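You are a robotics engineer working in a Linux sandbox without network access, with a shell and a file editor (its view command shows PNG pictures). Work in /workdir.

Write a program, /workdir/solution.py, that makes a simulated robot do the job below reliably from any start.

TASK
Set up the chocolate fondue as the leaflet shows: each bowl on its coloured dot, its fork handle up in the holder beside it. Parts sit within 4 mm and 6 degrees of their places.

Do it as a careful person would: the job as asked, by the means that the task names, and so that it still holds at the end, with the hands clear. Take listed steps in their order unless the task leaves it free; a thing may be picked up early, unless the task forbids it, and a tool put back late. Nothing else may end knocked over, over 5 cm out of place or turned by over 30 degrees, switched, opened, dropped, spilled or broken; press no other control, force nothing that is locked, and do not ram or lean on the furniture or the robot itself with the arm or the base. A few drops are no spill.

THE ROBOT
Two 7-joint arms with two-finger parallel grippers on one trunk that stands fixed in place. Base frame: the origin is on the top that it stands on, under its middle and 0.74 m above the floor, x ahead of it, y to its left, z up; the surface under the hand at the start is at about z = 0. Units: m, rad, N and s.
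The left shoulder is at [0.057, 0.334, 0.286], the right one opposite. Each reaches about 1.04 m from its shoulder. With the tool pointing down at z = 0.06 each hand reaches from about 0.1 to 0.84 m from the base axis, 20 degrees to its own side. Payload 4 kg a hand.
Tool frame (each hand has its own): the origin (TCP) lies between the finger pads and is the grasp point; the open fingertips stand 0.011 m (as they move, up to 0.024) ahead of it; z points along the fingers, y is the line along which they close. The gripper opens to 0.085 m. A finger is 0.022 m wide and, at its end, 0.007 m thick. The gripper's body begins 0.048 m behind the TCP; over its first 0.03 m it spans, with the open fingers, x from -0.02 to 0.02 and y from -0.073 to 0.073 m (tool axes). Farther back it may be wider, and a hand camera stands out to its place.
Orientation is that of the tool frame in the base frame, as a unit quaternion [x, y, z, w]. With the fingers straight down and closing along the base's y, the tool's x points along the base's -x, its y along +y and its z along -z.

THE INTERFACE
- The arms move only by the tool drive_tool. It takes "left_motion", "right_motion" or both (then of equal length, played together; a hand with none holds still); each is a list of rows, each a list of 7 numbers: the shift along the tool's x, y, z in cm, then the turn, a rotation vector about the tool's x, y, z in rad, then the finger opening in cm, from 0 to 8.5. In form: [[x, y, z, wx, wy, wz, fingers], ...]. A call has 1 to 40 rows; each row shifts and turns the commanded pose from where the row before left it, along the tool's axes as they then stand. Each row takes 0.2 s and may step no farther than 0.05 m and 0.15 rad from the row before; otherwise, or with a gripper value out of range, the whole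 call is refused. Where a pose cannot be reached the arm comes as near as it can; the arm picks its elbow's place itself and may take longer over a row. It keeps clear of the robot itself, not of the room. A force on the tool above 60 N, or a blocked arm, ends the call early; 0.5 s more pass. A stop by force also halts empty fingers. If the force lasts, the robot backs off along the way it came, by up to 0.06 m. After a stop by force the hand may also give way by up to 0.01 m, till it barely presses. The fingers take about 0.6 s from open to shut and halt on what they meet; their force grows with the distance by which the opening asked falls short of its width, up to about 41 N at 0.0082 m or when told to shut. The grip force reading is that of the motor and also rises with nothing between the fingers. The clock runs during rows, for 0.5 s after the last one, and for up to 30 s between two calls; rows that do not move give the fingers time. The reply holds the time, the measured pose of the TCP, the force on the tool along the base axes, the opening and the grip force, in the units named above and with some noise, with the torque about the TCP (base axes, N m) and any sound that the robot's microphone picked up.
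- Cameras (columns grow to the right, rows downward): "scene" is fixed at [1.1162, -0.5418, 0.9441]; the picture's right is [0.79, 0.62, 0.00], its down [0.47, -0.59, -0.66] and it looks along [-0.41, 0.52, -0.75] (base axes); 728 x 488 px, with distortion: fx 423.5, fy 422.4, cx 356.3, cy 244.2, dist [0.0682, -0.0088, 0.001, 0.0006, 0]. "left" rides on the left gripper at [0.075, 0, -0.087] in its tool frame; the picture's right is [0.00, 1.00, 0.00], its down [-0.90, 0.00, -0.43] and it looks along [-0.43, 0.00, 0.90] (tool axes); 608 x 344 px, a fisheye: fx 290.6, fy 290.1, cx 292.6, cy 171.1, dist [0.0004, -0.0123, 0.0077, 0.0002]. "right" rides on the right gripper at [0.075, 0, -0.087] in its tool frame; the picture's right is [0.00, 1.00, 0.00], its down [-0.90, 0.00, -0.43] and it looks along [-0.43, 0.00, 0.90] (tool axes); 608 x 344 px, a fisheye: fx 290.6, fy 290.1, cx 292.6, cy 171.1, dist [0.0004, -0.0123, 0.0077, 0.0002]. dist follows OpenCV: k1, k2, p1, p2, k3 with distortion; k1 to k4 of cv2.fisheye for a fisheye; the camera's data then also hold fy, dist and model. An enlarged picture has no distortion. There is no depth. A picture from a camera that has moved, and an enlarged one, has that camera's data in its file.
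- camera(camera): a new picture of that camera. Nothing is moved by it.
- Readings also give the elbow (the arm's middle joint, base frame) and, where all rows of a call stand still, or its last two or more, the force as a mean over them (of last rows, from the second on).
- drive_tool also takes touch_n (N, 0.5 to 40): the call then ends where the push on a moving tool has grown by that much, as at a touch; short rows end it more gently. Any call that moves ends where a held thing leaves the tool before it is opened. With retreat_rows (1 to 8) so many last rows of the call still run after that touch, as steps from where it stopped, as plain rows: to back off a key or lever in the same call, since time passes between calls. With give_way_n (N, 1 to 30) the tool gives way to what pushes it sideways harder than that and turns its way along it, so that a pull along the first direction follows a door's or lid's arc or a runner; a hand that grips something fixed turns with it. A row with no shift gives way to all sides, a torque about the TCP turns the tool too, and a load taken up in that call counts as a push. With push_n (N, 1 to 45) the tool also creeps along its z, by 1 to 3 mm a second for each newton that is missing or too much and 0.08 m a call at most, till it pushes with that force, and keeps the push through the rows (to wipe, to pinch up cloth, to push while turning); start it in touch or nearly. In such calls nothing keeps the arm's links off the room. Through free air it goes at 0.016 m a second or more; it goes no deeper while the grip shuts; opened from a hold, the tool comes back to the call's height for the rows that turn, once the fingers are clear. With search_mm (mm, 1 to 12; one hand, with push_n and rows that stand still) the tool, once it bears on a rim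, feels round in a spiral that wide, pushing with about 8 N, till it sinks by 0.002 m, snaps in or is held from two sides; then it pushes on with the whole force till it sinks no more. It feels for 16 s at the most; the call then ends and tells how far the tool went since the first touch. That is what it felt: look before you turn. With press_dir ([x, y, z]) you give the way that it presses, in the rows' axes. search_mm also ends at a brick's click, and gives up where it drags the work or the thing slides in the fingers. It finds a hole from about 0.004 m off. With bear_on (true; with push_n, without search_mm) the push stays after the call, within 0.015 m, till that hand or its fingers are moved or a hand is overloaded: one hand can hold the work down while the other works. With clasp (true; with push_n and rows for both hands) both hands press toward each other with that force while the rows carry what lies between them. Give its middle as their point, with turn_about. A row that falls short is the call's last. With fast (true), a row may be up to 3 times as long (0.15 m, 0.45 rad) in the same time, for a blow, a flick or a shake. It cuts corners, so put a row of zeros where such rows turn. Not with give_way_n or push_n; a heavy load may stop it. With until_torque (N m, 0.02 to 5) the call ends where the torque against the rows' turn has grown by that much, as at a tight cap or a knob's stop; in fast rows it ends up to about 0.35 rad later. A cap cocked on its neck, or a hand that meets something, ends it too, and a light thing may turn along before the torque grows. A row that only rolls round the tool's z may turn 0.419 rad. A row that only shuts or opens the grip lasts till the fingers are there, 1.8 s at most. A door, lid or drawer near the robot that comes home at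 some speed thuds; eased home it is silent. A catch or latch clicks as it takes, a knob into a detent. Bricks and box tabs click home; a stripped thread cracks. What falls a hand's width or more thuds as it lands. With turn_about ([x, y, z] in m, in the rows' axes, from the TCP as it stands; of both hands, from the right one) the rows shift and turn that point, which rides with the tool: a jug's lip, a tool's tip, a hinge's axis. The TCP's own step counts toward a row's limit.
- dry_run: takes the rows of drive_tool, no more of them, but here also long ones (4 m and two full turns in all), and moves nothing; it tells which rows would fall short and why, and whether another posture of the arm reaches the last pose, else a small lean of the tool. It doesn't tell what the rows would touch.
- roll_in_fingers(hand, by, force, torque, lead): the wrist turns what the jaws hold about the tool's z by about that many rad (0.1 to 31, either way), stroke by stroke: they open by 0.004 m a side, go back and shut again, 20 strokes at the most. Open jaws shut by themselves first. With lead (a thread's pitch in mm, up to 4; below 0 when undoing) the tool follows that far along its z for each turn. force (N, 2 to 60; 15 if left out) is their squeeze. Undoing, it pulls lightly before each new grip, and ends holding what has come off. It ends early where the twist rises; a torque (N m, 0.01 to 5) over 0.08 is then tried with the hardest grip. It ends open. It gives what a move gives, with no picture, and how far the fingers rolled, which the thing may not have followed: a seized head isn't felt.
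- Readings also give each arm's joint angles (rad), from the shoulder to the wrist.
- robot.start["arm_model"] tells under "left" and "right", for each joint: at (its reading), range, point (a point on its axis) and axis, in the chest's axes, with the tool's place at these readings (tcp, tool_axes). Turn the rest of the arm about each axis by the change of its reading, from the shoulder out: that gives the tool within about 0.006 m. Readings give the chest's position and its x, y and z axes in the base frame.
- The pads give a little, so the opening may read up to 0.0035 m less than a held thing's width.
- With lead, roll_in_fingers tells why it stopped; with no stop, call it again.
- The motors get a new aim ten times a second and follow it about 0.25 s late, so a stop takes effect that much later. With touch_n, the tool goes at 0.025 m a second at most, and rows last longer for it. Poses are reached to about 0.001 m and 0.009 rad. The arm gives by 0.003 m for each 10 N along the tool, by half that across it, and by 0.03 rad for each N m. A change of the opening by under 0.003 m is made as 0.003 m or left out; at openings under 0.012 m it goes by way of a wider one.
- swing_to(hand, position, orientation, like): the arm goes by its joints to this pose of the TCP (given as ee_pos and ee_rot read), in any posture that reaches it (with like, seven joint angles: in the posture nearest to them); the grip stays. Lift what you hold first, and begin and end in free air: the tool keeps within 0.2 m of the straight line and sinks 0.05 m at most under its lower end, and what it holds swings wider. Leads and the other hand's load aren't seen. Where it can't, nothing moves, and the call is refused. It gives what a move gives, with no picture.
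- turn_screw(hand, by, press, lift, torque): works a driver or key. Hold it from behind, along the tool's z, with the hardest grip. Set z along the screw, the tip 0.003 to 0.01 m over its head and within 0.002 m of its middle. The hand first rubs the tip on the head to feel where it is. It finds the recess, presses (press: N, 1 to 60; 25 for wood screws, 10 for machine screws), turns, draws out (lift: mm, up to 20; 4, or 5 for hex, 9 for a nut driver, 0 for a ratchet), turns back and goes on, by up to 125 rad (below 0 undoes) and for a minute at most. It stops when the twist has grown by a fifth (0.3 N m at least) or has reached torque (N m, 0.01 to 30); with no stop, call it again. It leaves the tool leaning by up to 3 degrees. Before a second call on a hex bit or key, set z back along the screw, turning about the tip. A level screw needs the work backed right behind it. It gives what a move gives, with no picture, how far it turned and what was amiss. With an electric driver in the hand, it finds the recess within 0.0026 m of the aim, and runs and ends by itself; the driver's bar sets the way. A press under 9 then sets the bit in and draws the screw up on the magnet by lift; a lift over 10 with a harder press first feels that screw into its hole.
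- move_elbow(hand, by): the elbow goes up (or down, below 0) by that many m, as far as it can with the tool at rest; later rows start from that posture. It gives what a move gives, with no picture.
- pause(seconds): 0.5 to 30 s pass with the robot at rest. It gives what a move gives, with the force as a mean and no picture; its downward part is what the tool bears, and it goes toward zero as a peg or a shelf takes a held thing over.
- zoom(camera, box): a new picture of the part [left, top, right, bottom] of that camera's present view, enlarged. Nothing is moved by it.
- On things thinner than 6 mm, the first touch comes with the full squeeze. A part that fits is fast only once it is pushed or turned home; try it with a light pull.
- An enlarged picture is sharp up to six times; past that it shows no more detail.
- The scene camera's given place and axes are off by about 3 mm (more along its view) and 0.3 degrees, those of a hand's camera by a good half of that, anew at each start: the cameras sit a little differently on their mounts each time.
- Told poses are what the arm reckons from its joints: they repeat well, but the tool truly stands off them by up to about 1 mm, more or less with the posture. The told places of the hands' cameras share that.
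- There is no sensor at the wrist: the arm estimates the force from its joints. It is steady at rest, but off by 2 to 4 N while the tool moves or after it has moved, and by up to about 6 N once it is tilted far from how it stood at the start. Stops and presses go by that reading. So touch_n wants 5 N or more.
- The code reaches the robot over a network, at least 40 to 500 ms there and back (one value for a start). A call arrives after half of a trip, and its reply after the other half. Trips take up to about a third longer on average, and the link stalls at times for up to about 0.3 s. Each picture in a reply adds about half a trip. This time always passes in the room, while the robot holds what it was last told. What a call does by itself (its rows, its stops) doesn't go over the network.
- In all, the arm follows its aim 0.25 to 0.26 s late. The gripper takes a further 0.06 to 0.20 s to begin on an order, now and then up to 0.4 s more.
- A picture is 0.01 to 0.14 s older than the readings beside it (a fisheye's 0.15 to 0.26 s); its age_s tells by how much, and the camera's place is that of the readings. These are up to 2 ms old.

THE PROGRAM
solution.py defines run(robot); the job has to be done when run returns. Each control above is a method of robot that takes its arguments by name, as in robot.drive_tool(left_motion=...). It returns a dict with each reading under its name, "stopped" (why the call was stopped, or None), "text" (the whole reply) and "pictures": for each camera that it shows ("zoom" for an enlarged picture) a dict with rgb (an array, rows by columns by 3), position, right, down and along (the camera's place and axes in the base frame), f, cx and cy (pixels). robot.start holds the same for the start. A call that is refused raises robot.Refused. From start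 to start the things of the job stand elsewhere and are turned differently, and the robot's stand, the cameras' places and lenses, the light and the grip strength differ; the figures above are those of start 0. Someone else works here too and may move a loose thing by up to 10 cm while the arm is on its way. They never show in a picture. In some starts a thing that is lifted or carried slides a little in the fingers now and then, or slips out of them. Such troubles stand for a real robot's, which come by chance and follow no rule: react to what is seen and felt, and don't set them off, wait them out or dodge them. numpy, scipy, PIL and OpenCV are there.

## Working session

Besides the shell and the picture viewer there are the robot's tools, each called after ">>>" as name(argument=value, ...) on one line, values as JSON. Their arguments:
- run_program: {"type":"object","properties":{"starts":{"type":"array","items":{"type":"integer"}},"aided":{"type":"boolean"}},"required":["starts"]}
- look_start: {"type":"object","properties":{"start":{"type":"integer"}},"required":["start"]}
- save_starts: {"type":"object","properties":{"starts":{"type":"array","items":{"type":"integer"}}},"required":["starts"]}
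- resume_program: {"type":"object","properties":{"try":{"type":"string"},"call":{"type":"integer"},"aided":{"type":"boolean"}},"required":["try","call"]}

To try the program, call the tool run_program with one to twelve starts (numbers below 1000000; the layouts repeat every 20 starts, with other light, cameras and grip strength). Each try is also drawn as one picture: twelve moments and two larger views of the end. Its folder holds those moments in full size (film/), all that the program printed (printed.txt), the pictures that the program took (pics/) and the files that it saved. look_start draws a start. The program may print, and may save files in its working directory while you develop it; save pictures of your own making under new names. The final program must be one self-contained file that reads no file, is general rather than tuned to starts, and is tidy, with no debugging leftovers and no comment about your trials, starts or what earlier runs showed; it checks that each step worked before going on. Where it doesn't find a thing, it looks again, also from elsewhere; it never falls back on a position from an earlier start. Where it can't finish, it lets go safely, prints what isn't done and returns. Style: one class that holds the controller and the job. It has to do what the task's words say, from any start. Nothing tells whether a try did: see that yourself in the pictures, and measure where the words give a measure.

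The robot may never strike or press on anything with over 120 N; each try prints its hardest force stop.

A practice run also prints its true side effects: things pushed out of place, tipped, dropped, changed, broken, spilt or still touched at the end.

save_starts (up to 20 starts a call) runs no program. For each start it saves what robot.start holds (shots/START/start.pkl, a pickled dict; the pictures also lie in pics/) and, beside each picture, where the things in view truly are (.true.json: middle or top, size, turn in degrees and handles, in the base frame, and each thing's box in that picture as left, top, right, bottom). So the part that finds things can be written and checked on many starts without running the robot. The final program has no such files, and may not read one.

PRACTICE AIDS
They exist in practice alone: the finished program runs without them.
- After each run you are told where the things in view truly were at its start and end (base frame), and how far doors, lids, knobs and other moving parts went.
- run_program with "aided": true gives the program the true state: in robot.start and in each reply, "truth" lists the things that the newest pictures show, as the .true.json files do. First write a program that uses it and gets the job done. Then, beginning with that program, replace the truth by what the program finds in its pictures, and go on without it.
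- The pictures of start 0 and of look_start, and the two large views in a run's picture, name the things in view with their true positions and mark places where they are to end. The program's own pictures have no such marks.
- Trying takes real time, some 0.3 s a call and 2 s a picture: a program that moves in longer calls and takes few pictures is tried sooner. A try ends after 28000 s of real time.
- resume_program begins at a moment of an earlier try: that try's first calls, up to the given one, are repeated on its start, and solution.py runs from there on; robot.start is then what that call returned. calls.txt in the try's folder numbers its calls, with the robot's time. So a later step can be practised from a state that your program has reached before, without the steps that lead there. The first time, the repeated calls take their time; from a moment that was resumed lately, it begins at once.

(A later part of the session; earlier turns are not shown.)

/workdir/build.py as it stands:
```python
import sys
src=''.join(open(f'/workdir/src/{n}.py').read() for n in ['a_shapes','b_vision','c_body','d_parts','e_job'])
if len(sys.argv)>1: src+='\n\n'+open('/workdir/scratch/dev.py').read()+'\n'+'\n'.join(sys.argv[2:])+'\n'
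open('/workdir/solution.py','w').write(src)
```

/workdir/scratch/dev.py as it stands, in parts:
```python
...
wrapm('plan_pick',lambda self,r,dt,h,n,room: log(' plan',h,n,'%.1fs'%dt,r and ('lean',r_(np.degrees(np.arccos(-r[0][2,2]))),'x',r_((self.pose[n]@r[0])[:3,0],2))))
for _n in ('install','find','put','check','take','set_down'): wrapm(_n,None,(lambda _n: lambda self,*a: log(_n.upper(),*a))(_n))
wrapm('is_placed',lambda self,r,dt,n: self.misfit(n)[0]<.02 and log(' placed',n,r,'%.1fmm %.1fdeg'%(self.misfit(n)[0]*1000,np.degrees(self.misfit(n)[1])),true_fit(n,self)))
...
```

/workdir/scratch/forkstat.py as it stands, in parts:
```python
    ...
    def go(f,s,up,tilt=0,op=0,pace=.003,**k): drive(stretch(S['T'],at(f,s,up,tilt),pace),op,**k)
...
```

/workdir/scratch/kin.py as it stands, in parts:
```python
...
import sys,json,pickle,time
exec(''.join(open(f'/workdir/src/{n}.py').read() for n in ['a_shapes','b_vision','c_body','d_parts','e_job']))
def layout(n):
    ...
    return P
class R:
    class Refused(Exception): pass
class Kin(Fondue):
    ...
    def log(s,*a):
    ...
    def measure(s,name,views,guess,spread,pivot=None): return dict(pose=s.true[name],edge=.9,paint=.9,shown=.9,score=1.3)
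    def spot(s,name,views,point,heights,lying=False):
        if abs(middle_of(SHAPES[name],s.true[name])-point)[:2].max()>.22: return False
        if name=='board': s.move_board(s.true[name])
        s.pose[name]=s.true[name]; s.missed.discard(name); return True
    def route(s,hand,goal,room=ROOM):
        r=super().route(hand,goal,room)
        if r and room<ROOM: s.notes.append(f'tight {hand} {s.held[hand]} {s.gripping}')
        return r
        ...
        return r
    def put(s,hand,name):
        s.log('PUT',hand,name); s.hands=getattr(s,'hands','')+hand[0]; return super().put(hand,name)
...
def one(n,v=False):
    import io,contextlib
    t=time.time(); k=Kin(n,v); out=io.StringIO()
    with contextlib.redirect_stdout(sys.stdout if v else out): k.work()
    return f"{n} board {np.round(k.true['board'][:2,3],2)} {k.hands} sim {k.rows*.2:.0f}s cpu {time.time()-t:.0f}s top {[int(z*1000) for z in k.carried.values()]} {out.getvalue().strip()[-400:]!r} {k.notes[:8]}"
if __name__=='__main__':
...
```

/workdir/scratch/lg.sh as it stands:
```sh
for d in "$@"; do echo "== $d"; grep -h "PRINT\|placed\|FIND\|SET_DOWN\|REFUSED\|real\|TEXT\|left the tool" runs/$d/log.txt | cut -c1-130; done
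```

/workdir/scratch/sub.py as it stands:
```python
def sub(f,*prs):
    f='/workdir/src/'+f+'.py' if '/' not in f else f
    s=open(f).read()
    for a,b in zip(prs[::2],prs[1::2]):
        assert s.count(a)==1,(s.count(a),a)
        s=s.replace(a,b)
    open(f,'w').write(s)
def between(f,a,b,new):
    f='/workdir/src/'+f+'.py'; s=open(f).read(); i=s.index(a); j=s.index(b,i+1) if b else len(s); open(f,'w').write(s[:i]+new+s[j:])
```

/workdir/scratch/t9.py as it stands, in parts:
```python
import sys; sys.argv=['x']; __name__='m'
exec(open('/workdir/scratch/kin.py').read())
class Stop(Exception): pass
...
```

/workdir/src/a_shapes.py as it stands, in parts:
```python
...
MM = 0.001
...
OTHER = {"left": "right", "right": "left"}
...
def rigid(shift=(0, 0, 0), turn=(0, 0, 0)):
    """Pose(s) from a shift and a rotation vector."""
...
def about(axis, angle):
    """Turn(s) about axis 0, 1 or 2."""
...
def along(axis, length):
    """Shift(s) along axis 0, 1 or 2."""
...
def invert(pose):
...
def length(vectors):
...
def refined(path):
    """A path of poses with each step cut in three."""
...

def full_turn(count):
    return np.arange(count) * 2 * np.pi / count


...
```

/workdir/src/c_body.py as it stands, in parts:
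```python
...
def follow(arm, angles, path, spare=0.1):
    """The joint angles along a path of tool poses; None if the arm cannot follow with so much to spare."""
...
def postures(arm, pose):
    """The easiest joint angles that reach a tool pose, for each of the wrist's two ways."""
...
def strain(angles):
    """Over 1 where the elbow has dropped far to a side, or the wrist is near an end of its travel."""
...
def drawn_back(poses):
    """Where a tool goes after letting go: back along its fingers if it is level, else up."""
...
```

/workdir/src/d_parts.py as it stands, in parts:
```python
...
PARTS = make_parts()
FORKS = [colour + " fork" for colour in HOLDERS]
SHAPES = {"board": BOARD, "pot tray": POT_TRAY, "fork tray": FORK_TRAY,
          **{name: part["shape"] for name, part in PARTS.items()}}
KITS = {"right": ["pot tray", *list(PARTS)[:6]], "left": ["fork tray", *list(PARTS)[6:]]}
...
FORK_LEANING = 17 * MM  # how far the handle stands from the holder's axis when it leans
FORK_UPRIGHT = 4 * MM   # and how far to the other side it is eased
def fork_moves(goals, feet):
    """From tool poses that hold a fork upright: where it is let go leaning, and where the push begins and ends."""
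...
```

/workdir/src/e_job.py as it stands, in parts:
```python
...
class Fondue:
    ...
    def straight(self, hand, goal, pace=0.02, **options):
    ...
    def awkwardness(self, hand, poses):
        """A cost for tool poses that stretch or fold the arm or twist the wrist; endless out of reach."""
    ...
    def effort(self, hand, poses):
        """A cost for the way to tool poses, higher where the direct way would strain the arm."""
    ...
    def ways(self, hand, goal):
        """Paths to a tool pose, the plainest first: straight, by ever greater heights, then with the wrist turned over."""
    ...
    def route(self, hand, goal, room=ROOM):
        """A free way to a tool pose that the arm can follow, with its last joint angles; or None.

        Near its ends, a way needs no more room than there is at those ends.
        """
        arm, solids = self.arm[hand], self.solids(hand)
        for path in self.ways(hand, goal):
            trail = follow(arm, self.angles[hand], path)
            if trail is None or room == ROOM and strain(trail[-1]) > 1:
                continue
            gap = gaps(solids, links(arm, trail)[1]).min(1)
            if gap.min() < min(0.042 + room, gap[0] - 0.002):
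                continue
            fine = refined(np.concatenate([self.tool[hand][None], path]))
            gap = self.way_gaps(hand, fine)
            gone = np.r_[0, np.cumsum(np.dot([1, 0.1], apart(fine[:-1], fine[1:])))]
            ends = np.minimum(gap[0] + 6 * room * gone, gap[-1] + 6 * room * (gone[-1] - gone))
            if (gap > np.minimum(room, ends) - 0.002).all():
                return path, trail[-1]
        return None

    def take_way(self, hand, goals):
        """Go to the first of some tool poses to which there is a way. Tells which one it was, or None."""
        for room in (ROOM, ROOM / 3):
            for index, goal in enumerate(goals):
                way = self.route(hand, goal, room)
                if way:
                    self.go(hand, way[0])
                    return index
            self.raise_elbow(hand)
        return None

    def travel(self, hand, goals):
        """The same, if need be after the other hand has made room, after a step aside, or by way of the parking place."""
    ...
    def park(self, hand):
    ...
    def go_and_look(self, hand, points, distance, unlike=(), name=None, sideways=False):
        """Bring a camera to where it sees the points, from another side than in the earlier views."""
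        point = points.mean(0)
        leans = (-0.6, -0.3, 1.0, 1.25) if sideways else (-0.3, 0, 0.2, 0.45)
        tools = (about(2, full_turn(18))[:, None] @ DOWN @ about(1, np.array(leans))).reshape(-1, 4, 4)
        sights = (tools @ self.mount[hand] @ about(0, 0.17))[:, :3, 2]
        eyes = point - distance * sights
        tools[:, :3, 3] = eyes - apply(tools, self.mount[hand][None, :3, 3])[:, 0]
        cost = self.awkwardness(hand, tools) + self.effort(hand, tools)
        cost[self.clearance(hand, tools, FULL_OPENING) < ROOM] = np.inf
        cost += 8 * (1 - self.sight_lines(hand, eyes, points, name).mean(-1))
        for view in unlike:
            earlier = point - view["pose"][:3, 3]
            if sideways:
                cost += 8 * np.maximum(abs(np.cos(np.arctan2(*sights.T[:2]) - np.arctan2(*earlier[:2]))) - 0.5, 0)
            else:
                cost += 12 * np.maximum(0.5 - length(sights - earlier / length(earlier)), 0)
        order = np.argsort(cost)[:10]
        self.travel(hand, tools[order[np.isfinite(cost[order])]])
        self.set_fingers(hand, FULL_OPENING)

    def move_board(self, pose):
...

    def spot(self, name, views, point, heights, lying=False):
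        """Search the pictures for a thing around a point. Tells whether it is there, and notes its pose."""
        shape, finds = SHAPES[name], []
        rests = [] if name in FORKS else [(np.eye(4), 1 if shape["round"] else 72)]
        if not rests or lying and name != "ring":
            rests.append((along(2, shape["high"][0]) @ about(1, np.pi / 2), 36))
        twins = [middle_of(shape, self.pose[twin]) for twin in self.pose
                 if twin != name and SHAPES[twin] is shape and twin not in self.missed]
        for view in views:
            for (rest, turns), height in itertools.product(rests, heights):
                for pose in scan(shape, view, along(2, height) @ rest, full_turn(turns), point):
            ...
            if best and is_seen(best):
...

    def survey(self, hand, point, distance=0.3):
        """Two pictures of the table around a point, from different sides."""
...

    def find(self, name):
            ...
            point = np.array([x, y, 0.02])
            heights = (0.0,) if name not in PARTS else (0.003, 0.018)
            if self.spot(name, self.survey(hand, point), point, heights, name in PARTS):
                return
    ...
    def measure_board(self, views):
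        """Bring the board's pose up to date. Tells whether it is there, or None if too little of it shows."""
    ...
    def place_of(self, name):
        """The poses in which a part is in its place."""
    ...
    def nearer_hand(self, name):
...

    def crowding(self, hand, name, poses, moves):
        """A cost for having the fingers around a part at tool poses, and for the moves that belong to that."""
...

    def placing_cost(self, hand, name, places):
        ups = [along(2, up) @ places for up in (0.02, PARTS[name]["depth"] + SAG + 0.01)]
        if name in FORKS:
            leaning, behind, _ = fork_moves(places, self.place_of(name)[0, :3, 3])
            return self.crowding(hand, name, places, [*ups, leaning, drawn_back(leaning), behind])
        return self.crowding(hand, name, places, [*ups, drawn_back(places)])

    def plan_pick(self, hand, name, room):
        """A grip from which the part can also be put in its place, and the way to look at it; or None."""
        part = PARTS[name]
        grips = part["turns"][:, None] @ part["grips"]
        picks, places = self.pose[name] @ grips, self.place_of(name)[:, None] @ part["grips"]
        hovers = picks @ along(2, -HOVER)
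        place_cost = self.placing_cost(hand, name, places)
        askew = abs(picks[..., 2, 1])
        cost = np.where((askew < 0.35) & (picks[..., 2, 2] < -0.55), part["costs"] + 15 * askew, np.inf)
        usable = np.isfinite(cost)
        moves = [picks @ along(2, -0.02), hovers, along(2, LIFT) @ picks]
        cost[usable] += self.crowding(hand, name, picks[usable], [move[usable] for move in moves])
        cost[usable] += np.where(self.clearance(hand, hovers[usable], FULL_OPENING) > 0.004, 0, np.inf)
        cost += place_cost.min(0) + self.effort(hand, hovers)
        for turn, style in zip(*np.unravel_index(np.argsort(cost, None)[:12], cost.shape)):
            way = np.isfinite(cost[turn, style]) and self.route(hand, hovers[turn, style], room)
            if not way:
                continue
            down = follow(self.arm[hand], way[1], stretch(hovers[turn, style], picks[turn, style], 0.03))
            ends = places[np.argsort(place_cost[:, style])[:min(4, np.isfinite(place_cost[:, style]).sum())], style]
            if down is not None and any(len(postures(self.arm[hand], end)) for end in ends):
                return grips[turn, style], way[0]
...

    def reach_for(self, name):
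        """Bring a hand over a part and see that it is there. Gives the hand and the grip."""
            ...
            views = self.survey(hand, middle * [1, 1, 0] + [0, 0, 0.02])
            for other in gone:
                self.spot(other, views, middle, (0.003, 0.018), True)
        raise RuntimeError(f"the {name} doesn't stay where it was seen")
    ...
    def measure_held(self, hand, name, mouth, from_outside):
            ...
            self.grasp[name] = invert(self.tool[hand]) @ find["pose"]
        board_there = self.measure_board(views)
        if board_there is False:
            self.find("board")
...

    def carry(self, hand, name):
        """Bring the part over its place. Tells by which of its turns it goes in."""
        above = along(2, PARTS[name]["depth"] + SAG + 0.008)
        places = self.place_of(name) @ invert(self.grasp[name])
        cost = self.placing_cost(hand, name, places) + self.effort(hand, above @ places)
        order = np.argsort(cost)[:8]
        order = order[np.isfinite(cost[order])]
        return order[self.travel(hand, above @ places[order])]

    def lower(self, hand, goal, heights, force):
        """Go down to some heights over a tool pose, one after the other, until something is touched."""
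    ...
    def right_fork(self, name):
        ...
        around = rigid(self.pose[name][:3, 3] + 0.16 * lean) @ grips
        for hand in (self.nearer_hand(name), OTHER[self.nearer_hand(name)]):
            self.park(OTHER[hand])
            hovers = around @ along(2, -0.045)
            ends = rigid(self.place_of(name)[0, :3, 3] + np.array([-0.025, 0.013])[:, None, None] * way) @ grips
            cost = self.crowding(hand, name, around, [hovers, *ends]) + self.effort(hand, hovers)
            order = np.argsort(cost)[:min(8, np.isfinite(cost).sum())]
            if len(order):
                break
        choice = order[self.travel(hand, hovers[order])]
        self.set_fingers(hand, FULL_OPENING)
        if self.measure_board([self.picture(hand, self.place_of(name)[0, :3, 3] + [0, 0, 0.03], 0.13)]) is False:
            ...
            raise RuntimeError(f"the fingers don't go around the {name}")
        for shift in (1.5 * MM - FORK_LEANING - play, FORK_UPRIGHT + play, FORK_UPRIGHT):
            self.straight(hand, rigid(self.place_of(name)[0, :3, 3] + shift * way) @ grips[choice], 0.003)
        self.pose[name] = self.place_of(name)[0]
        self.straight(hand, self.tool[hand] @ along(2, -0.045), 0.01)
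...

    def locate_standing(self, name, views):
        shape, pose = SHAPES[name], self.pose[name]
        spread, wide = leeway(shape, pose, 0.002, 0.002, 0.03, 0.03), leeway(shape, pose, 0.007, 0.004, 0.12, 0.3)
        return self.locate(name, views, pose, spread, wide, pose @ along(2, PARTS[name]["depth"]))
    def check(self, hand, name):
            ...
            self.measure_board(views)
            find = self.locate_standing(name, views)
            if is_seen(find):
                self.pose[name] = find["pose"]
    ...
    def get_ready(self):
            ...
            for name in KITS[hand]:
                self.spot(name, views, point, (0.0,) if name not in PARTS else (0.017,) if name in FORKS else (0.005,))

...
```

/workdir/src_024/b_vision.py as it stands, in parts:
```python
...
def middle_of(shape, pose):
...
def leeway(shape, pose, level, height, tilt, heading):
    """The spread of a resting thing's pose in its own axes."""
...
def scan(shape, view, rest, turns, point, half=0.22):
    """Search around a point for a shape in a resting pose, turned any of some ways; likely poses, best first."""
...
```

```bash
cd /workdir && cat > scratch/ed.py <<'E'
from sub import *
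between('e_job','    def spot(self','    def survey','''    def spot(self, name, views, point, astray=True):
        """Search the pictures for a thing around a point. Tells whether it is there, and notes its pose.

        A part that is astray may be on the table, a tray or the board, on its side, or in its place.
        """
        shape, finds, astray = SHAPES[name], [], astray and name in PARTS
        heights = (0.003, 0.018) if astray else (0.017,) if name in FORKS else (0.005,) if name in PARTS else (0.0,)
        rests = [] if name in FORKS else [(np.eye(4), 1 if shape["round"] else 72)]
        if not rests or astray and name != "ring":
            rests.append((along(2, shape["high"][0]) @ about(1, np.pi / 2), 36))
        if astray and self.done.issuperset(PARTS[name]["needs"]):
            finds.append(self.locate_standing(name, views, self.place_of(name)[0]))
        twins = [middle_of(shape, self.pose[twin]) for twin in self.pose
                 if twin != name and SHAPES[twin] is shape and twin not in self.missed]
        for view in views:
            for (rest, turns), height in itertools.product(rests, heights):
                for pose in scan(shape, view, along(2, height) @ rest, full_turn(turns), point):
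                    if all(length(middle_of(shape, pose) - twin) > 0.01 for twin in twins):
                        finds.append(self.measure(name, views, pose, leeway(shape, pose, 0.004, 0.005, 0.03, 0.04)))
            best = max(filter(is_seen, finds), key=lambda find: find["score"], default=None)
            if best:
                if name == "board":
                    self.move_board(best["pose"])
                self.pose[name] = best["pose"]
                self.missed.discard(name)
                return True
        return False

''')
sub('e_job','''            heights = (0.0,) if name not in PARTS else (0.003, 0.018)
            if self.spot(name, self.survey(hand, point), point, heights, name in PARTS):''','''            if self.spot(name, self.survey(hand, point), point):''',
'''            for other in gone:
                self.spot(other, views, middle, (0.003, 0.018), True)''','''            for other in [KITS[first][0], *gone]:
                self.spot(other, views, middle)''',
'''                self.spot(name, views, point, (0.0,) if name not in PARTS else (0.017,) if name in FORKS else (0.005,))''','''                self.spot(name, views, point, astray=False)''',
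'''    def locate_standing(self, name, views):
        shape, pose = SHAPES[name], self.pose[name]
''','''    def locate_standing(self, name, views, pose):
        shape = SHAPES[name]
''',
'''            self.measure_board(views)
            find = self.locate_standing(name, views)''','''            self.measure_board(views)
            find = self.locate_standing(name, views, self.pose[name])''',
'''            find = self.locate_standing(name, views)
''','''            find = self.locate_standing(name, views, self.pose[name])
''')
sub('/workdir/scratch/kin.py','def spot(s,name,views,point,heights,lying=False):','def spot(s,name,views,point,astray=True):',
'''    def put(s,hand,name):''','''    def tip(s,name):
        a=s.random.uniform(0,6.3); P=s.place_of(name)[0]; s.true[name]=P@about(2,a)@along(0,-.002)@about(1,.122) if s.rightings[name]<TIPS else P
    def stand_fork(s,hand,name,goal):
        super().stand_fork(hand,name,goal); s.tip(name); s.hands+='%d'%round(np.degrees(np.arctan2(*goal[1::-1,2])))
    def right_fork(s,name):
        s.log('RIGHT',name); h=super().right_fork(name); s.tip(name); s.hands+=h[0].upper(); return h
    def clearance(s,hand,poses,width=None,without=None): return super().clearance(hand,poses,width,without)
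    def put(s,hand,name):''','class R:','import os; TIPS=int(os.environ.get("TIPS",0))\nclass R:')
E
cd scratch && python3 ed.py && cd .. && time TIPS=2 OMP_NUM_THREADS=1 python3 scratch/kin.py
```

```text
0 board [ 0.55 -0.01] rrrrrrlllll-86RRl-101RRl-101LLl-56LL sim 929s cpu 17s top [60, 61, 61, 91, 133, 130, 160, 159, 90, 60, 330, 327, 330, 288] "ts place\ngreen fork: the green fork doesn't stand in its place\nred fork: the red fork doesn't stand in its place\nred fork: the red fork doesn't stand in its place\nyellow fork: the yellow fork doesn't stand in its place\nyellow fork: the yellow fork doesn't stand in its place\nblue fork: the blue fork doesn't stand in its place\nblue fork: the blue fork doesn't stand in its place\nThe fondue is set up." ['tight left green fork None']
1 board [ 0.48 -0.01] rrrrrrlllll-90RRl-105RRl-105LLl-75LL sim 914s cpu 20s top [60, 62, 62, 92, 133, 130, 160, 160, 90, 60, 291, 286, 249, 248] "ts place\ngreen fork: the green fork doesn't stand in its place\nred fork: the red fork doesn't stand in its place\nred fork: the red fork doesn't stand in its place\nyellow fork: the yellow fork doesn't stand in its place\nyellow fork: the yellow fork doesn't stand in its place\nblue fork: the blue fork doesn't stand in its place\nblue fork: the blue fork doesn't stand in its place\nThe fondue is set up." ['tight left None None']
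2 board [0.5  0.04] rrrrrrlllll-107RRl-92RRl-77LLl-122LL sim 909s cpu 17s top [60, 62, 92, 92, 133, 130, 160, 160, 90, 60, 304, 331, 248, 106] "lace\nred fork: the red fork doesn't stand in its place\ngreen fork: the green fork doesn't stand in its place\ngreen fork: the green fork doesn't stand in its place\nblue fork: the blue fork doesn't stand in its place\nblue fork: the blue fork doesn't stand in its place\nyellow fork: the yellow fork doesn't stand in its place\nyellow fork: the yellow fork doesn't stand in its place\nThe fondue is set up." []
4 board [0.5  0.04] rrrrrrlllll-110RRl-95RRl-80LLl-125LL sim 915s cpu 16s top [60, 62, 92, 62, 133, 130, 160, 160, 90, 60, 328, 332, 288, 114] "lace\nred fork: the red fork doesn't stand in its place\ngreen fork: the green fork doesn't stand in its place\ngreen fork: the green fork doesn't stand in its place\nblue fork: the blue fork doesn't stand in its place\nblue fork: the blue fork doesn't stand in its place\nyellow fork: the yellow fork doesn't stand in its place\nyellow fork: the yellow fork doesn't stand in its place\nThe fondue is set up." []
5 board [ 0.47 -0.  ] rrrrrrlllll-109RRl-94RRl-79LLl-124LL sim 902s cpu 20s top [60, 62, 62, 92, 133, 130, 160, 160, 90, 60, 293, 331, 248, 104] "lace\nred fork: the red fork doesn't stand in its place\ngreen fork: the green fork doesn't stand in its place\ngreen fork: the green fork doesn't stand in its place\nblue fork: the blue fork doesn't stand in its place\nblue fork: the blue fork doesn't stand in its place\nyellow fork: the yellow fork doesn't stand in its place\nyellow fork: the yellow fork doesn't stand in its place\nThe fondue is set up." ['tight left None None']
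6 board [ 0.46 -0.  ] rrrrrrlllll-109RRl-94RRl-64LLl-124LL sim 901s cpu 21s top [60, 122, 122, 92, 133, 130, 160, 160, 90, 60, 295, 331, 248, 126] "lace\nred fork: the red fork doesn't stand in its place\ngreen fork: the green fork doesn't stand in its place\ngreen fork: the green fork doesn't stand in its place\nblue fork: the blue fork doesn't stand in its place\nblue fork: the blue fork doesn't stand in its place\nyellow fork: the yellow fork doesn't stand in its place\nyellow fork: the yellow fork doesn't stand in its place\nThe fondue is set up." ['tight left None None']
7 board [0.53 0.04] rrrrrrlllll-88RRl-103RRl-88LLl-58LL sim 925s cpu 17s top [60, 122, 122, 122, 133, 130, 160, 160, 90, 60, 231, 291, 90, 218] "ts place\ngreen fork: the green fork doesn't stand in its place\nred fork: the red fork doesn't stand in its place\nred fork: the red fork doesn't stand in its place\nyellow fork: the yellow fork doesn't stand in its place\nyellow fork: the yellow fork doesn't stand in its place\nblue fork: the blue fork doesn't stand in its place\nblue fork: the blue fork doesn't stand in its place\nThe fondue is set up." ['tight left green fork None', 'CANNOT FOLLOW left green fork [ 0.454 -0.002  0.18 ] [-0.25  1.02 -0.48  2.04 -1.56  1.04  3.02]', 'CANNOT FOLLOW left green fork [ 0.454 -0.002  0.176] [-0.25  1.02 -0.48  2.04 -1.56  1.04  3.02]', 'CANNOT FOLLOW left None [ 0.454 -0.002  0.176] [-0.25  1.02 -0.48  2.04 -1.56  1.04  3.02]', 'CANNOT FOLLOW left None [0.453 0.028 0.177] [-0.25  1.02 -0.48  2.04 -1.56  1.04  3.02]']
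9 board [ 0.58 -0.  ] rrrrrrlllll-88RRl-103RRl-88LLl-88LL sim 898s cpu 15s top [60, 91, 122, 91, 133, 130, 160, 159, 90, 60, 231, 364, 248, 188] "ts place\ngreen fork: the green fork doesn't stand in its place\nred fork: the red fork doesn't stand in its place\nred fork: the red fork doesn't stand in its place\nyellow fork: the yellow fork doesn't stand in its place\nyellow fork: the yellow fork doesn't stand in its place\nblue fork: the blue fork doesn't stand in its place\nblue fork: the blue fork doesn't stand in its place\nThe fondue is set up." []
10 board [ 0.47 -0.01] rrrrrrlllll-106RRl-91RRl-61LLl-121LL sim 906s cpu 21s top [60, 122, 122, 92, 133, 130, 160, 160, 90, 60, 338, 291, 248, 113] "lace\nred fork: the red fork doesn't stand in its place\ngreen fork: the green fork doesn't stand in its place\ngreen fork: the green fork doesn't stand in its place\nblue fork: the blue fork doesn't stand in its place\nblue fork: the blue fork doesn't stand in its place\nyellow fork: the yellow fork doesn't stand in its place\nyellow fork: the yellow fork doesn't stand in its place\nThe fondue is set up." ['tight left None None']
11 board [ 0.57 -0.01] rrrrrrlllll-106RRl-91RRl-61LLl-91LL sim 937s cpu 17s top [60, 62, 62, 91, 133, 130, 160, 160, 90, 60, 292, 92, 288, 330] "lace\nred fork: the red fork doesn't stand in its place\ngreen fork: the green fork doesn't stand in its place\ngreen fork: the green fork doesn't stand in its place\nblue fork: the blue fork doesn't stand in its place\nblue fork: the blue fork doesn't stand in its place\nyellow fork: the yellow fork doesn't stand in its place\nyellow fork: the yellow fork doesn't stand in its place\nThe fondue is set up." ['tight left green fork None']
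12 board [ 0.48 -0.01] rrrrrrlllll-75RRl-105RRl-105LLl-60LL sim 918s cpu 22s top [60, 62, 62, 92, 133, 130, 160, 160, 90, 60, 331, 288, 262, 288] "ts place\ngreen fork: the green fork doesn't stand in its place\nred fork: the red fork doesn't stand in its place\nred fork: the red fork doesn't stand in its place\nyellow fork: the yellow fork doesn't stand in its place\nyellow fork: the yellow fork doesn't stand in its place\nblue fork: the blue fork doesn't stand in its place\nblue fork: the blue fork doesn't stand in its place\nThe fondue is set up." ['noway left None 6']
13 board [ 0.58 -0.01] rrrrrrlllll-90RRl-90RRl-90LLl-60LL sim 889s cpu 17s top [60, 62, 92, 92, 133, 130, 160, 159, 90, 60, 231, 331, 248, 288] "ts place\ngreen fork: the green fork doesn't stand in its place\nred fork: the red fork doesn't stand in its place\nred fork: the red fork doesn't stand in its place\nyellow fork: the yellow fork doesn't stand in its place\nyellow fork: the yellow fork doesn't stand in its place\nblue fork: the blue fork doesn't stand in its place\nblue fork: the blue fork doesn't stand in its place\nThe fondue is set up." []
14 board [0.4  0.03] rrrrrrlllll-90RRl-105RRl-120LLl-90LL sim 922s cpu 25s top [60, 62, 62, 92, 133, 130, 160, 160, 90, 60, 457, 331, 190, 288] "ts place\ngreen fork: the green fork doesn't stand in its place\nred fork: the red fork doesn't stand in its place\nred fork: the red fork doesn't stand in its place\nyellow fork: the yellow fork doesn't stand in its place\nyellow fork: the yellow fork doesn't stand in its place\nblue fork: the blue fork doesn't stand in its place\nblue fork: the blue fork doesn't stand in its place\nThe fondue is set up." ['noway left green fork 2', 'noway left green fork 2', 'noway left green fork 2', 'noway left None 6']
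15 board [ 0.58 -0.01] rrrrrrlllll-90RRl-90RRl-120LLl-60LL sim 914s cpu 17s top [60, 122, 122, 92, 133, 130, 160, 159, 90, 60, 231, 331, 101, 248] "ts place\ngreen fork: the green fork doesn't stand in its place\nred fork: the red fork doesn't stand in its place\nred fork: the red fork doesn't stand in its place\nyellow fork: the yellow fork doesn't stand in its place\nyellow fork: the yellow fork doesn't stand in its place\nblue fork: the blue fork doesn't stand in its place\nblue fork: the blue fork doesn't stand in its place\nThe fondue is set up." []
16 board [ 0.48 -0.01] rrrrrrlllll-74RRl-104RRl-104LLl-74LL sim 917s cpu 22s top [60, 92, 122, 92, 133, 130, 160, 160, 90, 60, 331, 283, 248, 248] "ts place\ngreen fork: the green fork doesn't stand in its place\nred fork: the red fork doesn't stand in its place\nred fork: the red fork doesn't stand in its place\nyellow fork: the yellow fork doesn't stand in its place\nyellow fork: the yellow fork doesn't stand in its place\nblue fork: the blue fork doesn't stand in its place\nblue fork: the blue fork doesn't stand in its place\nThe fondue is set up." ['noway left None 6']
17 board [0.51 0.04] rrrrrrlllll-106RRl-91RRl-106LLl-121LL sim 919s cpu 18s top [60, 62, 92, 92, 133, 130, 160, 160, 90, 60, 292, 91, 189, 118] "lace\nred fork: the red fork doesn't stand in its place\ngreen fork: the green fork doesn't stand in its place\ngreen fork: the green fork doesn't stand in its place\nblue fork: the blue fork doesn't stand in its place\nblue fork: the blue fork doesn't stand in its place\nyellow fork: the yellow fork doesn't stand in its place\nyellow fork: the yellow fork doesn't stand in its place\nThe fondue is set up." ['tight left green fork None']
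18 board [ 0.58 -0.01] rrrrrrlllll-90RRl-90RRl-90LLl-90LL sim 927s cpu 17s top [60, 92, 122, 92, 132, 130, 160, 159, 90, 60, 103, 259, 289, 189] "ts place\ngreen fork: the green fork doesn't stand in its place\nred fork: the red fork doesn't stand in its place\nred fork: the red fork doesn't stand in its place\nyellow fork: the yellow fork doesn't stand in its place\nyellow fork: the yellow fork doesn't stand in its place\nblue fork: the blue fork doesn't stand in its place\nblue fork: the blue fork doesn't stand in its place\nThe fondue is set up." ['tight left green fork None']
19 board [ 0.58 -0.01] rrrrrrlllll-98RRl-83RRl-53LLl-83LL sim 936s cpu 20s top [60, 122, 122, 61, 132, 130, 60, 60, 159, 160, 281, 291, 290, 248] " its place\nyellow fork: the yellow fork doesn't stand in its place\nblue fork: the blue fork doesn't stand in its place\nblue fork: the blue fork doesn't stand in its place\ngreen fork: the green fork doesn't stand in its place\ngreen fork: the green fork doesn't stand in its place\nred fork: the red fork doesn't stand in its place\nred fork: the red fork doesn't stand in its place\nThe fondue is set up." []
real	2m52.420s
user	5m34.234s
sys	0m4.284s
```

```bash
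cd /workdir && cat > scratch/ed.py <<'E'
from sub import *
sub('e_job','''        """A free way to a tool pose that the arm can follow, with its last joint angles; or None.

        Near its ends, a way needs no more room than there is at those ends.
        """
        arm, solids = self.arm[hand], self.solids(hand)
        for path in self.ways(hand, goal):
            trail = follow(arm, self.angles[hand], path)
            if trail is None or room == ROOM and strain(trail[-1]) > 1:
                continue
''','''        """A free way to a tool pose that the arm can follow, or None.

        Further poses may come with the goal, which the arm must be able to go on to from there.
        Near its ends, a way needs no more room than there is at those ends.
        """
        arm, solids, sequel = self.arm[hand], self.solids(hand), goal.reshape(-1, 4, 4)
        for path in self.ways(hand, sequel[0]):
            trail = follow(arm, self.angles[hand], path)
            if trail is None or room == ROOM and strain(trail[-1]) > 1 or follow(arm, trail[-1], refined(sequel)) is None:
                continue
''',
'''                return path, trail[-1]
''','''                return path
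''',
'''                way = self.route(hand, goal, room)
                if way:
                    self.go(hand, way[0])''','''                path = self.route(hand, goal, room)
                if path is not None:
                    self.go(hand, path)''',
'''        ups = [along(2, up) @ places for up in (0.02, PARTS[name]["depth"] + SAG + 0.01)]
        if name in FORKS:
            leaning, behind, _ = fork_moves(places, self.place_of(name)[0, :3, 3])
            return self.crowding(hand, name, places, [*ups, leaning, drawn_back(leaning), behind])
        return self.crowding(hand, name, places, [*ups, drawn_back(places)])
''','''XX''',
'''    def placing_cost(self, hand, name, places):
XX''','''    def placing_moves(self, name, places):
        """The tool poses that belong to putting a part in at some tool poses, from the one above it on."""
        moves = [along(2, up) @ places for up in (PARTS[name]["depth"] + SAG + 0.008, 0.02, 0)]
        if name in FORKS:
            leaning, behind, _ = fork_moves(places, self.place_of(name)[0, :3, 3])
            return np.stack([*moves, leaning, drawn_back(leaning), behind], -3)
        return np.stack([*moves, drawn_back(places)], -3)
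''')
between('e_job','    def crowding','    def placing_moves','''    def crowding(self, hand, name, moves):
        """A cost for each series of tool poses that has the fingers around a part."""
        cost = self.awkwardness(hand, moves).max(-1)
        in_reach = np.isfinite(cost)
        gap = self.clearance(hand, moves[in_reach], PARTS[name]["opening"], name).min(-1)
        cost[in_reach] += np.where(gap > -1.5 * MM, 3 * np.exp(-gap / 0.003) + np.exp(-gap / 0.015), np.inf)
        return cost

''')
between('e_job','    def plan_pick','    def reach_for','''    def plan_pick(self, hand, name, room):
        """A grip from which the part can also be put in its place, and the way to look at it; or None."""
        part = PARTS[name]
        grips = part["turns"][:, None] @ part["grips"]
        picks, places = self.pose[name] @ grips, self.place_of(name)[:, None] @ part["grips"]
        moves = np.stack([picks @ along(2, -HOVER), picks @ along(2, -0.02), picks, along(2, LIFT) @ picks], -3)
        place_cost = self.crowding(hand, name, self.placing_moves(name, places))
        askew = abs(picks[..., 2, 1])
        cost = np.where((askew < 0.35) & (picks[..., 2, 2] < -0.55), part["costs"] + 15 * askew, np.inf)
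        usable = np.isfinite(cost)
        cost[usable] += self.crowding(hand, name, moves[usable])
        cost[usable] += np.where(self.clearance(hand, moves[usable, 0], FULL_OPENING) > 0.004, 0, np.inf)
        cost += place_cost.min(0) + self.effort(hand, moves[..., 0, :, :])
        for turn, style in zip(*np.unravel_index(cheapest(cost, 12), cost.shape)):
            if any(len(postures(self.arm[hand], end)) for end in places[cheapest(place_cost[:, style], 4), style]):
                path = self.route(hand, moves[turn, style], room)
                if path is not None:
                    return grips[turn, style], path
        return None

''')
between('e_job','    def carry','    def lower','''    def carry(self, hand, name):
        """Bring the part over its place. Tells by which of its turns it goes in."""
        moves = self.placing_moves(name, self.place_of(name) @ invert(self.grasp[name]))
        order = cheapest(self.crowding(hand, name, moves) + self.effort(hand, moves[:, 0]), 8)
        return order[self.travel(hand, moves[order])]

''')
sub('e_job','''        order = np.argsort(cost)[:10]
        self.travel(hand, tools[order[np.isfinite(cost[order])]])''','''        self.travel(hand, tools[cheapest(cost, 10)])''',
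'''        for hand in (self.nearer_hand(name), OTHER[self.nearer_hand(name)]):
            self.park(OTHER[hand])
            hovers = around @ along(2, -0.045)
            ends = rigid(self.place_of(name)[0, :3, 3] + np.array([-0.025, 0.013])[:, None, None] * way) @ grips
            cost = self.crowding(hand, name, around, [hovers, *ends]) + self.effort(hand, hovers)
            order = np.argsort(cost)[:min(8, np.isfinite(cost).sum())]
            if len(order):
                break
        choice = order[self.travel(hand, hovers[order])]
''','''        pushes = rigid(np.outer([1.5 * MM - FORK_LEANING - play, FORK_UPRIGHT + play, FORK_UPRIGHT], way)) @ grips[:, None]
        moves = np.concatenate([around[:, None] @ along(2, [-0.045, 0]), rigid(self.place_of(name)[0, :3, 3]) @ pushes], 1)
        for hand in (self.nearer_hand(name), OTHER[self.nearer_hand(name)]):
            self.park(OTHER[hand])
            order = cheapest(self.crowding(hand, name, moves) + self.effort(hand, moves[:, 0]), 8)
            if len(order):
                break
        choice = order[self.travel(hand, moves[order])]
''','''        for shift in (1.5 * MM - FORK_LEANING - play, FORK_UPRIGHT + play, FORK_UPRIGHT):
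            self.straight(hand, rigid(self.place_of(name)[0, :3, 3] + shift * way) @ grips[choice], 0.003)
''','''        for push in pushes[choice]:
            self.straight(hand, rigid(self.place_of(name)[0, :3, 3]) @ push, 0.003)
''')
sub('a_shapes','''def full_turn(count):''','''def cheapest(costs, most):
    """The flat indices of the lowest costs that aren't endless."""
    return np.argsort(costs, None)[:min(most, np.isfinite(costs).sum())]


def full_turn(count):''')
sub('/workdir/scratch/kin.py','if r and room<ROOM','if r is not None and room<ROOM','{out.getvalue().strip()[-400:]!r}','{[l for l in out.getvalue().strip().splitlines() if "t stand in" not in l][-4:]}')
E
cd scratch && python3 ed.py && cd .. && time TIPS=1 OMP_NUM_THREADS=1 python3 scratch/kin.py
```

```text
0 board [ 0.55 -0.01] rrrrrrlllll-86Rl-101Rl-101Ll-101L sim 807s cpu 16s top [60, 61, 61, 91, 133, 130, 160, 159, 90, 60, 330, 327, 330, 188] ['The fondue is set up.'] ['tight left green fork None']
1 board [ 0.48 -0.01] rrrrrrlllll-90Rl-105Rl-105Ll-75L sim 791s cpu 20s top [60, 62, 62, 92, 133, 130, 160, 160, 90, 60, 291, 286, 249, 288] ['The fondue is set up.'] ['tight left None None']
2 board [0.5  0.04] rrrrrrlllll-107Rl-92Rl-77Ll-122L sim 790s cpu 16s top [60, 62, 92, 92, 133, 130, 160, 160, 90, 60, 304, 331, 248, 106] ['The fondue is set up.'] []
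4 board [0.5  0.04] rrrrrrlllll-110Rl-95Rl-80Ll-110L sim 799s cpu 16s top [60, 62, 92, 62, 133, 130, 160, 160, 90, 60, 328, 332, 288, 104] ['The fondue is set up.'] []
5 board [ 0.47 -0.  ] rrrrrrlllll-109Rl-94Rl-79Ll-124L sim 808s cpu 20s top [60, 62, 62, 92, 133, 130, 160, 160, 90, 60, 293, 331, 248, 104] ['The fondue is set up.'] ['tight left None None']
6 board [ 0.46 -0.  ] rrrrrrlllll-109Rl-94Rl-64Ll-109L sim 791s cpu 21s top [60, 122, 122, 92, 133, 130, 160, 160, 90, 60, 295, 331, 248, 386] ['The fondue is set up.'] ['tight left None None']
7 board [0.53 0.04] rrrrrrlllll-73Rl-103Rl-88Ll-103L sim 809s cpu 19s top [60, 122, 122, 122, 133, 130, 160, 160, 90, 60, 331, 332, 288, 188] ['The fondue is set up.'] ['tight left green fork None']
9 board [ 0.58 -0.  ] rrrrrrlllll-88Rl-103Rl-88Ll-103L sim 785s cpu 15s top [60, 91, 122, 91, 133, 130, 160, 159, 90, 60, 231, 364, 248, 188] ['The fondue is set up.'] []
10 board [ 0.47 -0.01] rrrrrrlllll-106Rl-91Rl-61Ll-106L sim 784s cpu 21s top [60, 122, 122, 92, 133, 130, 160, 160, 90, 60, 338, 291, 248, 105] ['The fondue is set up.'] ['tight left None None']
11 board [ 0.57 -0.01] rrrrrrlllll-106Rl-91Rl-61Ll-106L sim 799s cpu 16s top [60, 62, 62, 91, 133, 130, 160, 160, 90, 60, 292, 92, 288, 103] ['The fondue is set up.'] ['tight left green fork None']
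12 board [ 0.48 -0.01] rrrrrrlllll-75Rl-105Rl-105Ll-75L sim 799s cpu 21s top [60, 62, 62, 92, 133, 130, 160, 160, 90, 60, 331, 288, 262, 248] ['The fondue is set up.'] ['noway left None 6']
13 board [ 0.58 -0.01] rrrrrrlllll-90Rl-90Rl-90Ll-60L sim 780s cpu 16s top [60, 62, 92, 92, 133, 130, 160, 159, 90, 60, 231, 331, 248, 288] ['The fondue is set up.'] []
14 board [0.4  0.03] rrrrrrlllll-90Rl-105Rl-120Ll-90L sim 802s cpu 26s top [60, 62, 62, 92, 133, 130, 160, 160, 90, 60, 457, 331, 190, 218] ['The fondue is set up.'] ['noway left green fork 2', 'noway left green fork 2', 'noway left green fork 2', 'noway left None 6']
15 board [ 0.58 -0.01] rrrrrrlllll-90Rl-90Rl-120Ll-90L sim 780s cpu 15s top [60, 122, 122, 92, 133, 130, 160, 159, 90, 60, 231, 331, 101, 188] ['The fondue is set up.'] []
16 board [ 0.48 -0.01] rrrrrrlllll-74Rl-104Rl-104Ll-74L sim 803s cpu 23s top [60, 92, 122, 92, 133, 130, 160, 160, 90, 60, 331, 283, 248, 248] ['The fondue is set up.'] ['noway left None 6']
17 board [0.51 0.04] rrrrrrlllll-106Rl-76Rl-61Ll-91L sim 819s cpu 22s top [60, 62, 92, 92, 133, 130, 160, 160, 90, 60, 292, 331, 248, 260] ['The fondue is set up.'] ['tight left green fork None']
18 board [ 0.58 -0.01] rrrrrrlllll-90Rl-90Rl-90Ll-60L sim 806s cpu 18s top [60, 92, 122, 92, 132, 130, 160, 159, 90, 60, 103, 259, 289, 288] ['The fondue is set up.'] ['tight left green fork None']
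19 board [ 0.58 -0.01] rrrrrrlllll-98Rl-83Rl-53Ll-113L sim 808s cpu 27s top [60, 122, 122, 61, 132, 130, 60, 60, 159, 160, 281, 291, 290, 94] ['The fondue is set up.'] ['tight left None None']
real	3m3.626s
user	5m41.676s
sys	0m5.926s
```

```bash
cd /workdir && python3 - <<'E'
import sys; sys.path.insert(0,'scratch')
from sub import *
sub('/workdir/scratch/dev.py',"'take','set_down')","'take','set_down','stand_fork','right_fork','review')","lambda self,*a: log(_n.upper(),*a))","lambda self,*a: log(_n.upper(),*[x for x in a if isinstance(x,str)]))")
E
python3 build.py dev ""
```

```text
(no output)
```

>>> run_program(starts=[14,7], aided=true)

```text
start 14: the program ran to its end; ended at 1233 s after 514 calls; force stops 0; side effects: none; picture: runs/025_start14/film.png
truly, at the start (base frame, m): fondue board middle [0.4, 0.033, 0.032], turned 90.0 degrees; black leg middle [0.575, -0.27, 0.049], turned 87.0 degrees; black leg middle [0.578, -0.223, 0.049], turned 87.0 degrees; black leg middle [0.58, -0.176, 0.049], turned 87.0 degrees; pink tealight middle [0.418, -0.359, 0.013], turned 51.0 degrees; pot ring middle [0.464, -0.223, 0.01], turned 87.0 degrees; fondue pot middle [0.538, -0.356, 0.036], turned 87.0 degrees; red dip bowl middle [0.581, 0.454, 0.023], turned 83.0 degrees; red fondue fork middle [0.493, 0.322, 0.023], turned 83.0 degrees; green dip bowl middle [0.53, 0.396, 0.023], turned 83.0 degrees; green fondue fork middle [0.486, 0.262, 0.023], turned 83.0 degrees; yellow dip bowl middle [0.489, 0.466, 0.023], turned 83.0 degrees; yellow fondue fork middle [0.497, 0.352, 0.023], turned 83.0 degrees; blue dip bowl middle [0.438, 0.408, 0.023], turned 83.0 degrees; blue fondue fork middle [0.489, 0.292, 0.023], turned 83.0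 degrees; pot tray middle [0.497, -0.277, 0.013], turned 87.0 degrees
truly, at the end (base frame, m): fondue board middle [0.4, 0.033, 0.032], turned 90.0 degrees; black leg middle [0.345, 0.033, 0.062], turned 103.0 degrees; black leg middle [0.428, 0.081, 0.062], turned 87.0 degrees; black leg middle [0.429, -0.015, 0.062], turned 87.0 degrees; pink tealight middle [0.4, 0.033, 0.026], turned 51.0 degrees; pot ring middle [0.392, 0.033, 0.098], turned 90.0 degrees; fondue pot middle [0.399, 0.033, 0.105], turned 102.0 degrees; red dip bowl middle [0.441, -0.079, 0.036], turned 50.0 degrees; red fondue fork middle [0.475, -0.039, 0.104], turned -31.0 degrees; green dip bowl middle [0.361, -0.079, 0.036], turned 83.0 degrees; green fondue fork middle [0.325, -0.04, 0.104], turned -174.0 degrees; yellow dip bowl middle [0.359, 0.145, 0.036], turned 54.0 degrees; yellow fondue fork middle [0.322, 0.101, 0.104], turned -46.0 degrees; blue dip bowl middle [0.439, 0.146, 0.036], turned 83.0 degrees; blue fondue fork middle [0.474, 0.101, 0.104], turned -32.0 degrees; toy boat middle [0.35, -0.5, 0.018], turned 160.0 degrees
green fork: the left arm finds no free way
green fork: the left arm finds no free way
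green fork: the left arm finds no free way
green fork: the left arm finds no free way
green fork: the left arm finds no free way
red fork: the red fork doesn't stand in its place
blue fork: the blue fork doesn't stand in its place
green fork: the green fork doesn't stand in its place
The fondue is set up.

start 7: the program ran to its end; ended at 934 s after 425 calls; force stops 0; side effects: none; picture: runs/025_start7/film.png
truly, at the start (base frame, m): fondue board middle [0.529, 0.039, 0.032], turned 92.0 degrees; black leg middle [0.644, -0.271, 0.049], turned 103.0 degrees; black leg middle [0.634, -0.225, 0.049], turned 103.0 degrees; black leg middle [0.624, -0.18, 0.049], turned 103.0 degrees; pink tealight middle [0.506, -0.359, 0.013], turned -5.0 degrees; pot ring middle [0.525, -0.257, 0.01], turned 103.0 degrees; fondue pot middle [0.631, -0.364, 0.036], turned 103.0 degrees; red dip bowl middle [0.659, 0.464, 0.023], turned 81.0 degrees; red fondue fork middle [0.566, 0.335, 0.023], turned 81.0 degrees; green dip bowl middle [0.606, 0.408, 0.023], turned 81.0 degrees; green fondue fork middle [0.556, 0.276, 0.023], turned 81.0 degrees; yellow dip bowl middle [0.567, 0.479, 0.023], turned 81.0 degrees; yellow fondue fork middle [0.571, 0.364, 0.023], turned 81.0 degrees; blue dip bowl middle [0.514, 0.423, 0.023], turned 81.0 degrees; blue fondue fork middle [0.561, 0.305, 0.023], turned 81.0 degrees; fork tray middle [0.577, 0.384, 0.012], turned 81.0 degrees
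truly, at the end (base frame, m): fondue board middle [0.529, 0.039, 0.032], turned 92.0 degrees; black leg middle [0.474, 0.037, 0.062], turned 104.0 degrees; black leg middle [0.559, -0.009, 0.062], turned 104.0 degrees; black leg middle [0.555, 0.088, 0.062], turned 105.0 degrees; pink tealight middle [0.529, 0.039, 0.026], turned -5.0 degrees; pot ring middle [0.522, 0.039, 0.098], turned 92.0 degrees; fondue pot middle [0.53, 0.039, 0.105], turned 73.0 degrees; red dip bowl middle [0.573, -0.072, 0.036], turned 52.0 degrees; red fondue fork middle [0.609, -0.026, 0.104], turned -34.0 degrees; green dip bowl middle [0.492, -0.074, 0.036], turned 82.0 degrees; green fondue fork middle [0.455, -0.036, 0.104], turned -15.0 degrees; yellow dip bowl middle [0.485, 0.149, 0.036], turned 97.0 degrees; yellow fondue fork middle [0.45, 0.103, 0.104], turned -12.0 degrees; blue dip bowl middle [0.565, 0.152, 0.036], turned -8.0 degrees; blue fondue fork middle [0.602, 0.108, 0.104], turned -9.0 degrees; toy boat middle [0.45, -0.5, 0.018], turned 160.0 degrees
red fork: the red fork doesn't stand in its place
red fork: the red fork doesn't stand in its place
The fondue is set up.
```

```bash
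cd /workdir && sh scratch/lg.sh 025_start14 025_start7 | grep -v "leg\|tealight"; grep -n "green fork\|SET_DOWN\|PRINT" runs/025_start14/log.txt | grep -v " m[0-9]" | head -30 | cut -c1-150
```

```text
== 025_start14
   0.0 #0 FIND board
 291.5 #134  placed ring True 0.8mm 0.3deg TRUE 8.1mm 0deg
 337.0 #155  placed pot True 1.4mm 0.1deg TRUE 1.2mm 0deg
 386.8 #178  placed green bowl True 0.5mm 0.3deg TRUE 0.7mm 0deg
 436.1 #200  placed red bowl True 0.6mm 0.3deg TRUE 1.1mm 0deg
 492.0 #227  placed yellow bowl True 0.7mm 0.4deg TRUE 0.8mm 0deg
 534.2 #248  placed blue bowl True 0.5mm 0.2deg TRUE 0.8mm 0deg
 566.1 #259 PRINT green fork: the left arm finds no free way
 566.1 #259 SET_DOWN left
 608.4 #276 PRINT green fork: the left arm finds no free way
 608.4 #276 SET_DOWN left
 650.2 #293 PRINT green fork: the left arm finds no free way
 650.2 #293 SET_DOWN left
 692.3 #310 PRINT green fork: the left arm finds no free way
 692.3 #310 SET_DOWN left
 734.0 #327 PRINT green fork: the left arm finds no free way
 734.0 #327 SET_DOWN left
 816.7 #362  placed red fork False 5.0mm 3.8deg TRUE 4.7mm 4deg
 828.5 #364  placed red fork False 5.0mm 3.7deg TRUE 4.7mm 4deg
 828.5 #364 PRINT red fork: the red fork doesn't stand in its place
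 828.5 #364  placed red fork False 5.0mm 3.7deg TRUE 4.7mm 4deg
 864.7 #378  placed red fork True 3.3mm 1.3deg TRUE 3.1mm 1deg
 940.6 #409  placed yellow fork True 2.5mm 0.7deg TRUE 1.8mm 1deg
1023.3 #441  placed blue fork False 5.4mm 3.8deg TRUE 4.9mm 4deg
1035.1 #443  placed blue fork False 5.4mm 3.9deg TRUE 4.9mm 4deg
1035.1 #443 PRINT blue fork: the blue fork doesn't stand in its place
1035.1 #443  placed blue fork False 5.4mm 3.9deg TRUE 4.9mm 4deg
1079.1 #458  placed blue fork True 3.1mm 1.2deg TRUE 3.0mm 1deg
1177.9 #496  placed green fork False 9.1mm 7.8deg TRUE 8.7mm 8deg
1186.9 #498  placed green fork False 9.2mm 7.8deg TRUE 8.8mm 8deg
1186.9 #498 PRINT green fork: the green fork doesn't stand in its place
1186.9 #498  placed green fork False 9.2mm 7.8deg TRUE 8.8mm 8deg
1227.1 #513  placed green fork True 2.7mm 0.8deg TRUE 2.4mm 1deg
1233.1 #514 PRINT The fondue is set up.
1233.1 #514 real 1271.9875535964966 cpu 143.444704906
== 025_start7
   0.0 #0 FIND board
 283.1 #143  placed ring True 0.7mm 0.9deg TRUE 7.4mm 0deg
 327.1 #164  placed pot True 0.8mm 0.2deg TRUE 1.1mm 0deg
 374.5 #187  placed green bowl True 0.6mm 0.2deg TRUE 1.8mm 0deg
 433.0 #215  placed red bowl True 0.7mm 0.3deg TRUE 0.9mm 0deg
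 476.8 #236  placed yellow bowl True 0.7mm 0.2deg TRUE 1.4mm 0deg
 516.2 #257  placed blue bowl True 0.7mm 0.2deg TRUE 1.6mm 0deg
 588.7 #287  placed green fork True 2.8mm 1.0deg TRUE 2.7mm 1deg
 668.2 #319  placed red fork False 6.0mm 2.8deg TRUE 4.8mm 4deg
 673.6 #321  placed red fork False 5.7mm 3.7deg TRUE 4.9mm 4deg
 673.6 #321 PRINT red fork: the red fork doesn't stand in its place
 673.6 #321  placed red fork False 5.7mm 3.7deg TRUE 4.9mm 4deg
 710.0 #336  placed red fork False 4.3mm 1.0deg TRUE 3.2mm 1deg
 716.9 #338  placed red fork False 4.1mm 0.9deg TRUE 3.1mm 1deg
 716.9 #338 PRINT red fork: the red fork doesn't stand in its place
 716.9 #338  placed red fork False 4.1mm 0.9deg TRUE 3.1mm 1deg
 750.5 #351  placed red fork True 2.4mm 1.4deg TRUE 3.0mm 1deg
 830.3 #385  placed yellow fork True 3.3mm 2.0deg TRUE 3.4mm 2deg
 910.3 #418  placed blue fork True 3.4mm 1.4deg TRUE 3.2mm 1deg
 933.7 #425 PRINT The fondue is set up.
 933.7 #425 real 991.9949469566345 cpu 107.716498423
46:  41.8 #17  spot green fork True 1.1s [402.0, 272.8, 23.1]
436: 534.2 #248 INSTALL green fork
437: 534.2 #248 TAKE green fork
439: 534.2 #248  plan left green fork 0.4s ('lean', 83.1, 'x', [0.98, -0.12, -0.12])
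451: 555.0 #256 PUT left green fork
463: 566.1 #259 PRINT green fork: the left arm finds no free way
464: 566.1 #259 SET_DOWN left
471: 581.3 #264 INSTALL green fork
472: 581.3 #264 TAKE green fork
474: 581.3 #264  plan left green fork 0.4s ('lean', 83.1, 'x', [0.99, -0.12, -0.12])
487: 596.7 #273 PUT left green fork
499: 608.4 #276 PRINT green fork: the left arm finds no free way
500: 608.4 #276 SET_DOWN left
507: 623.1 #281 INSTALL green fork
508: 623.1 #281 TAKE green fork
510: 623.1 #281  plan left green fork 0.4s ('lean', 83.1, 'x', [0.99, -0.12, -0.11])
523: 639.1 #290 PUT left green fork
535: 650.2 #293 PRINT green fork: the left arm finds no free way
536: 650.2 #293 SET_DOWN left
543: 665.1 #298 INSTALL green fork
544: 665.1 #298 TAKE green fork
546: 665.1 #298  plan left green fork 0.4s ('lean', 83.1, 'x', [0.99, -0.13, -0.11])
559: 680.9 #307 PUT left green fork
571: 692.3 #310 PRINT green fork: the left arm finds no free way
572: 692.3 #310 SET_DOWN left
579: 707.4 #315 INSTALL green fork
580: 707.4 #315 TAKE green fork
582: 707.4 #315  plan left green fork 0.4s ('lean', 83.1, 'x', [0.98, -0.13, -0.11])
595: 723.0 #324 PUT left green fork
607: 734.0 #327 PRINT green fork: the left arm finds no free way
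```

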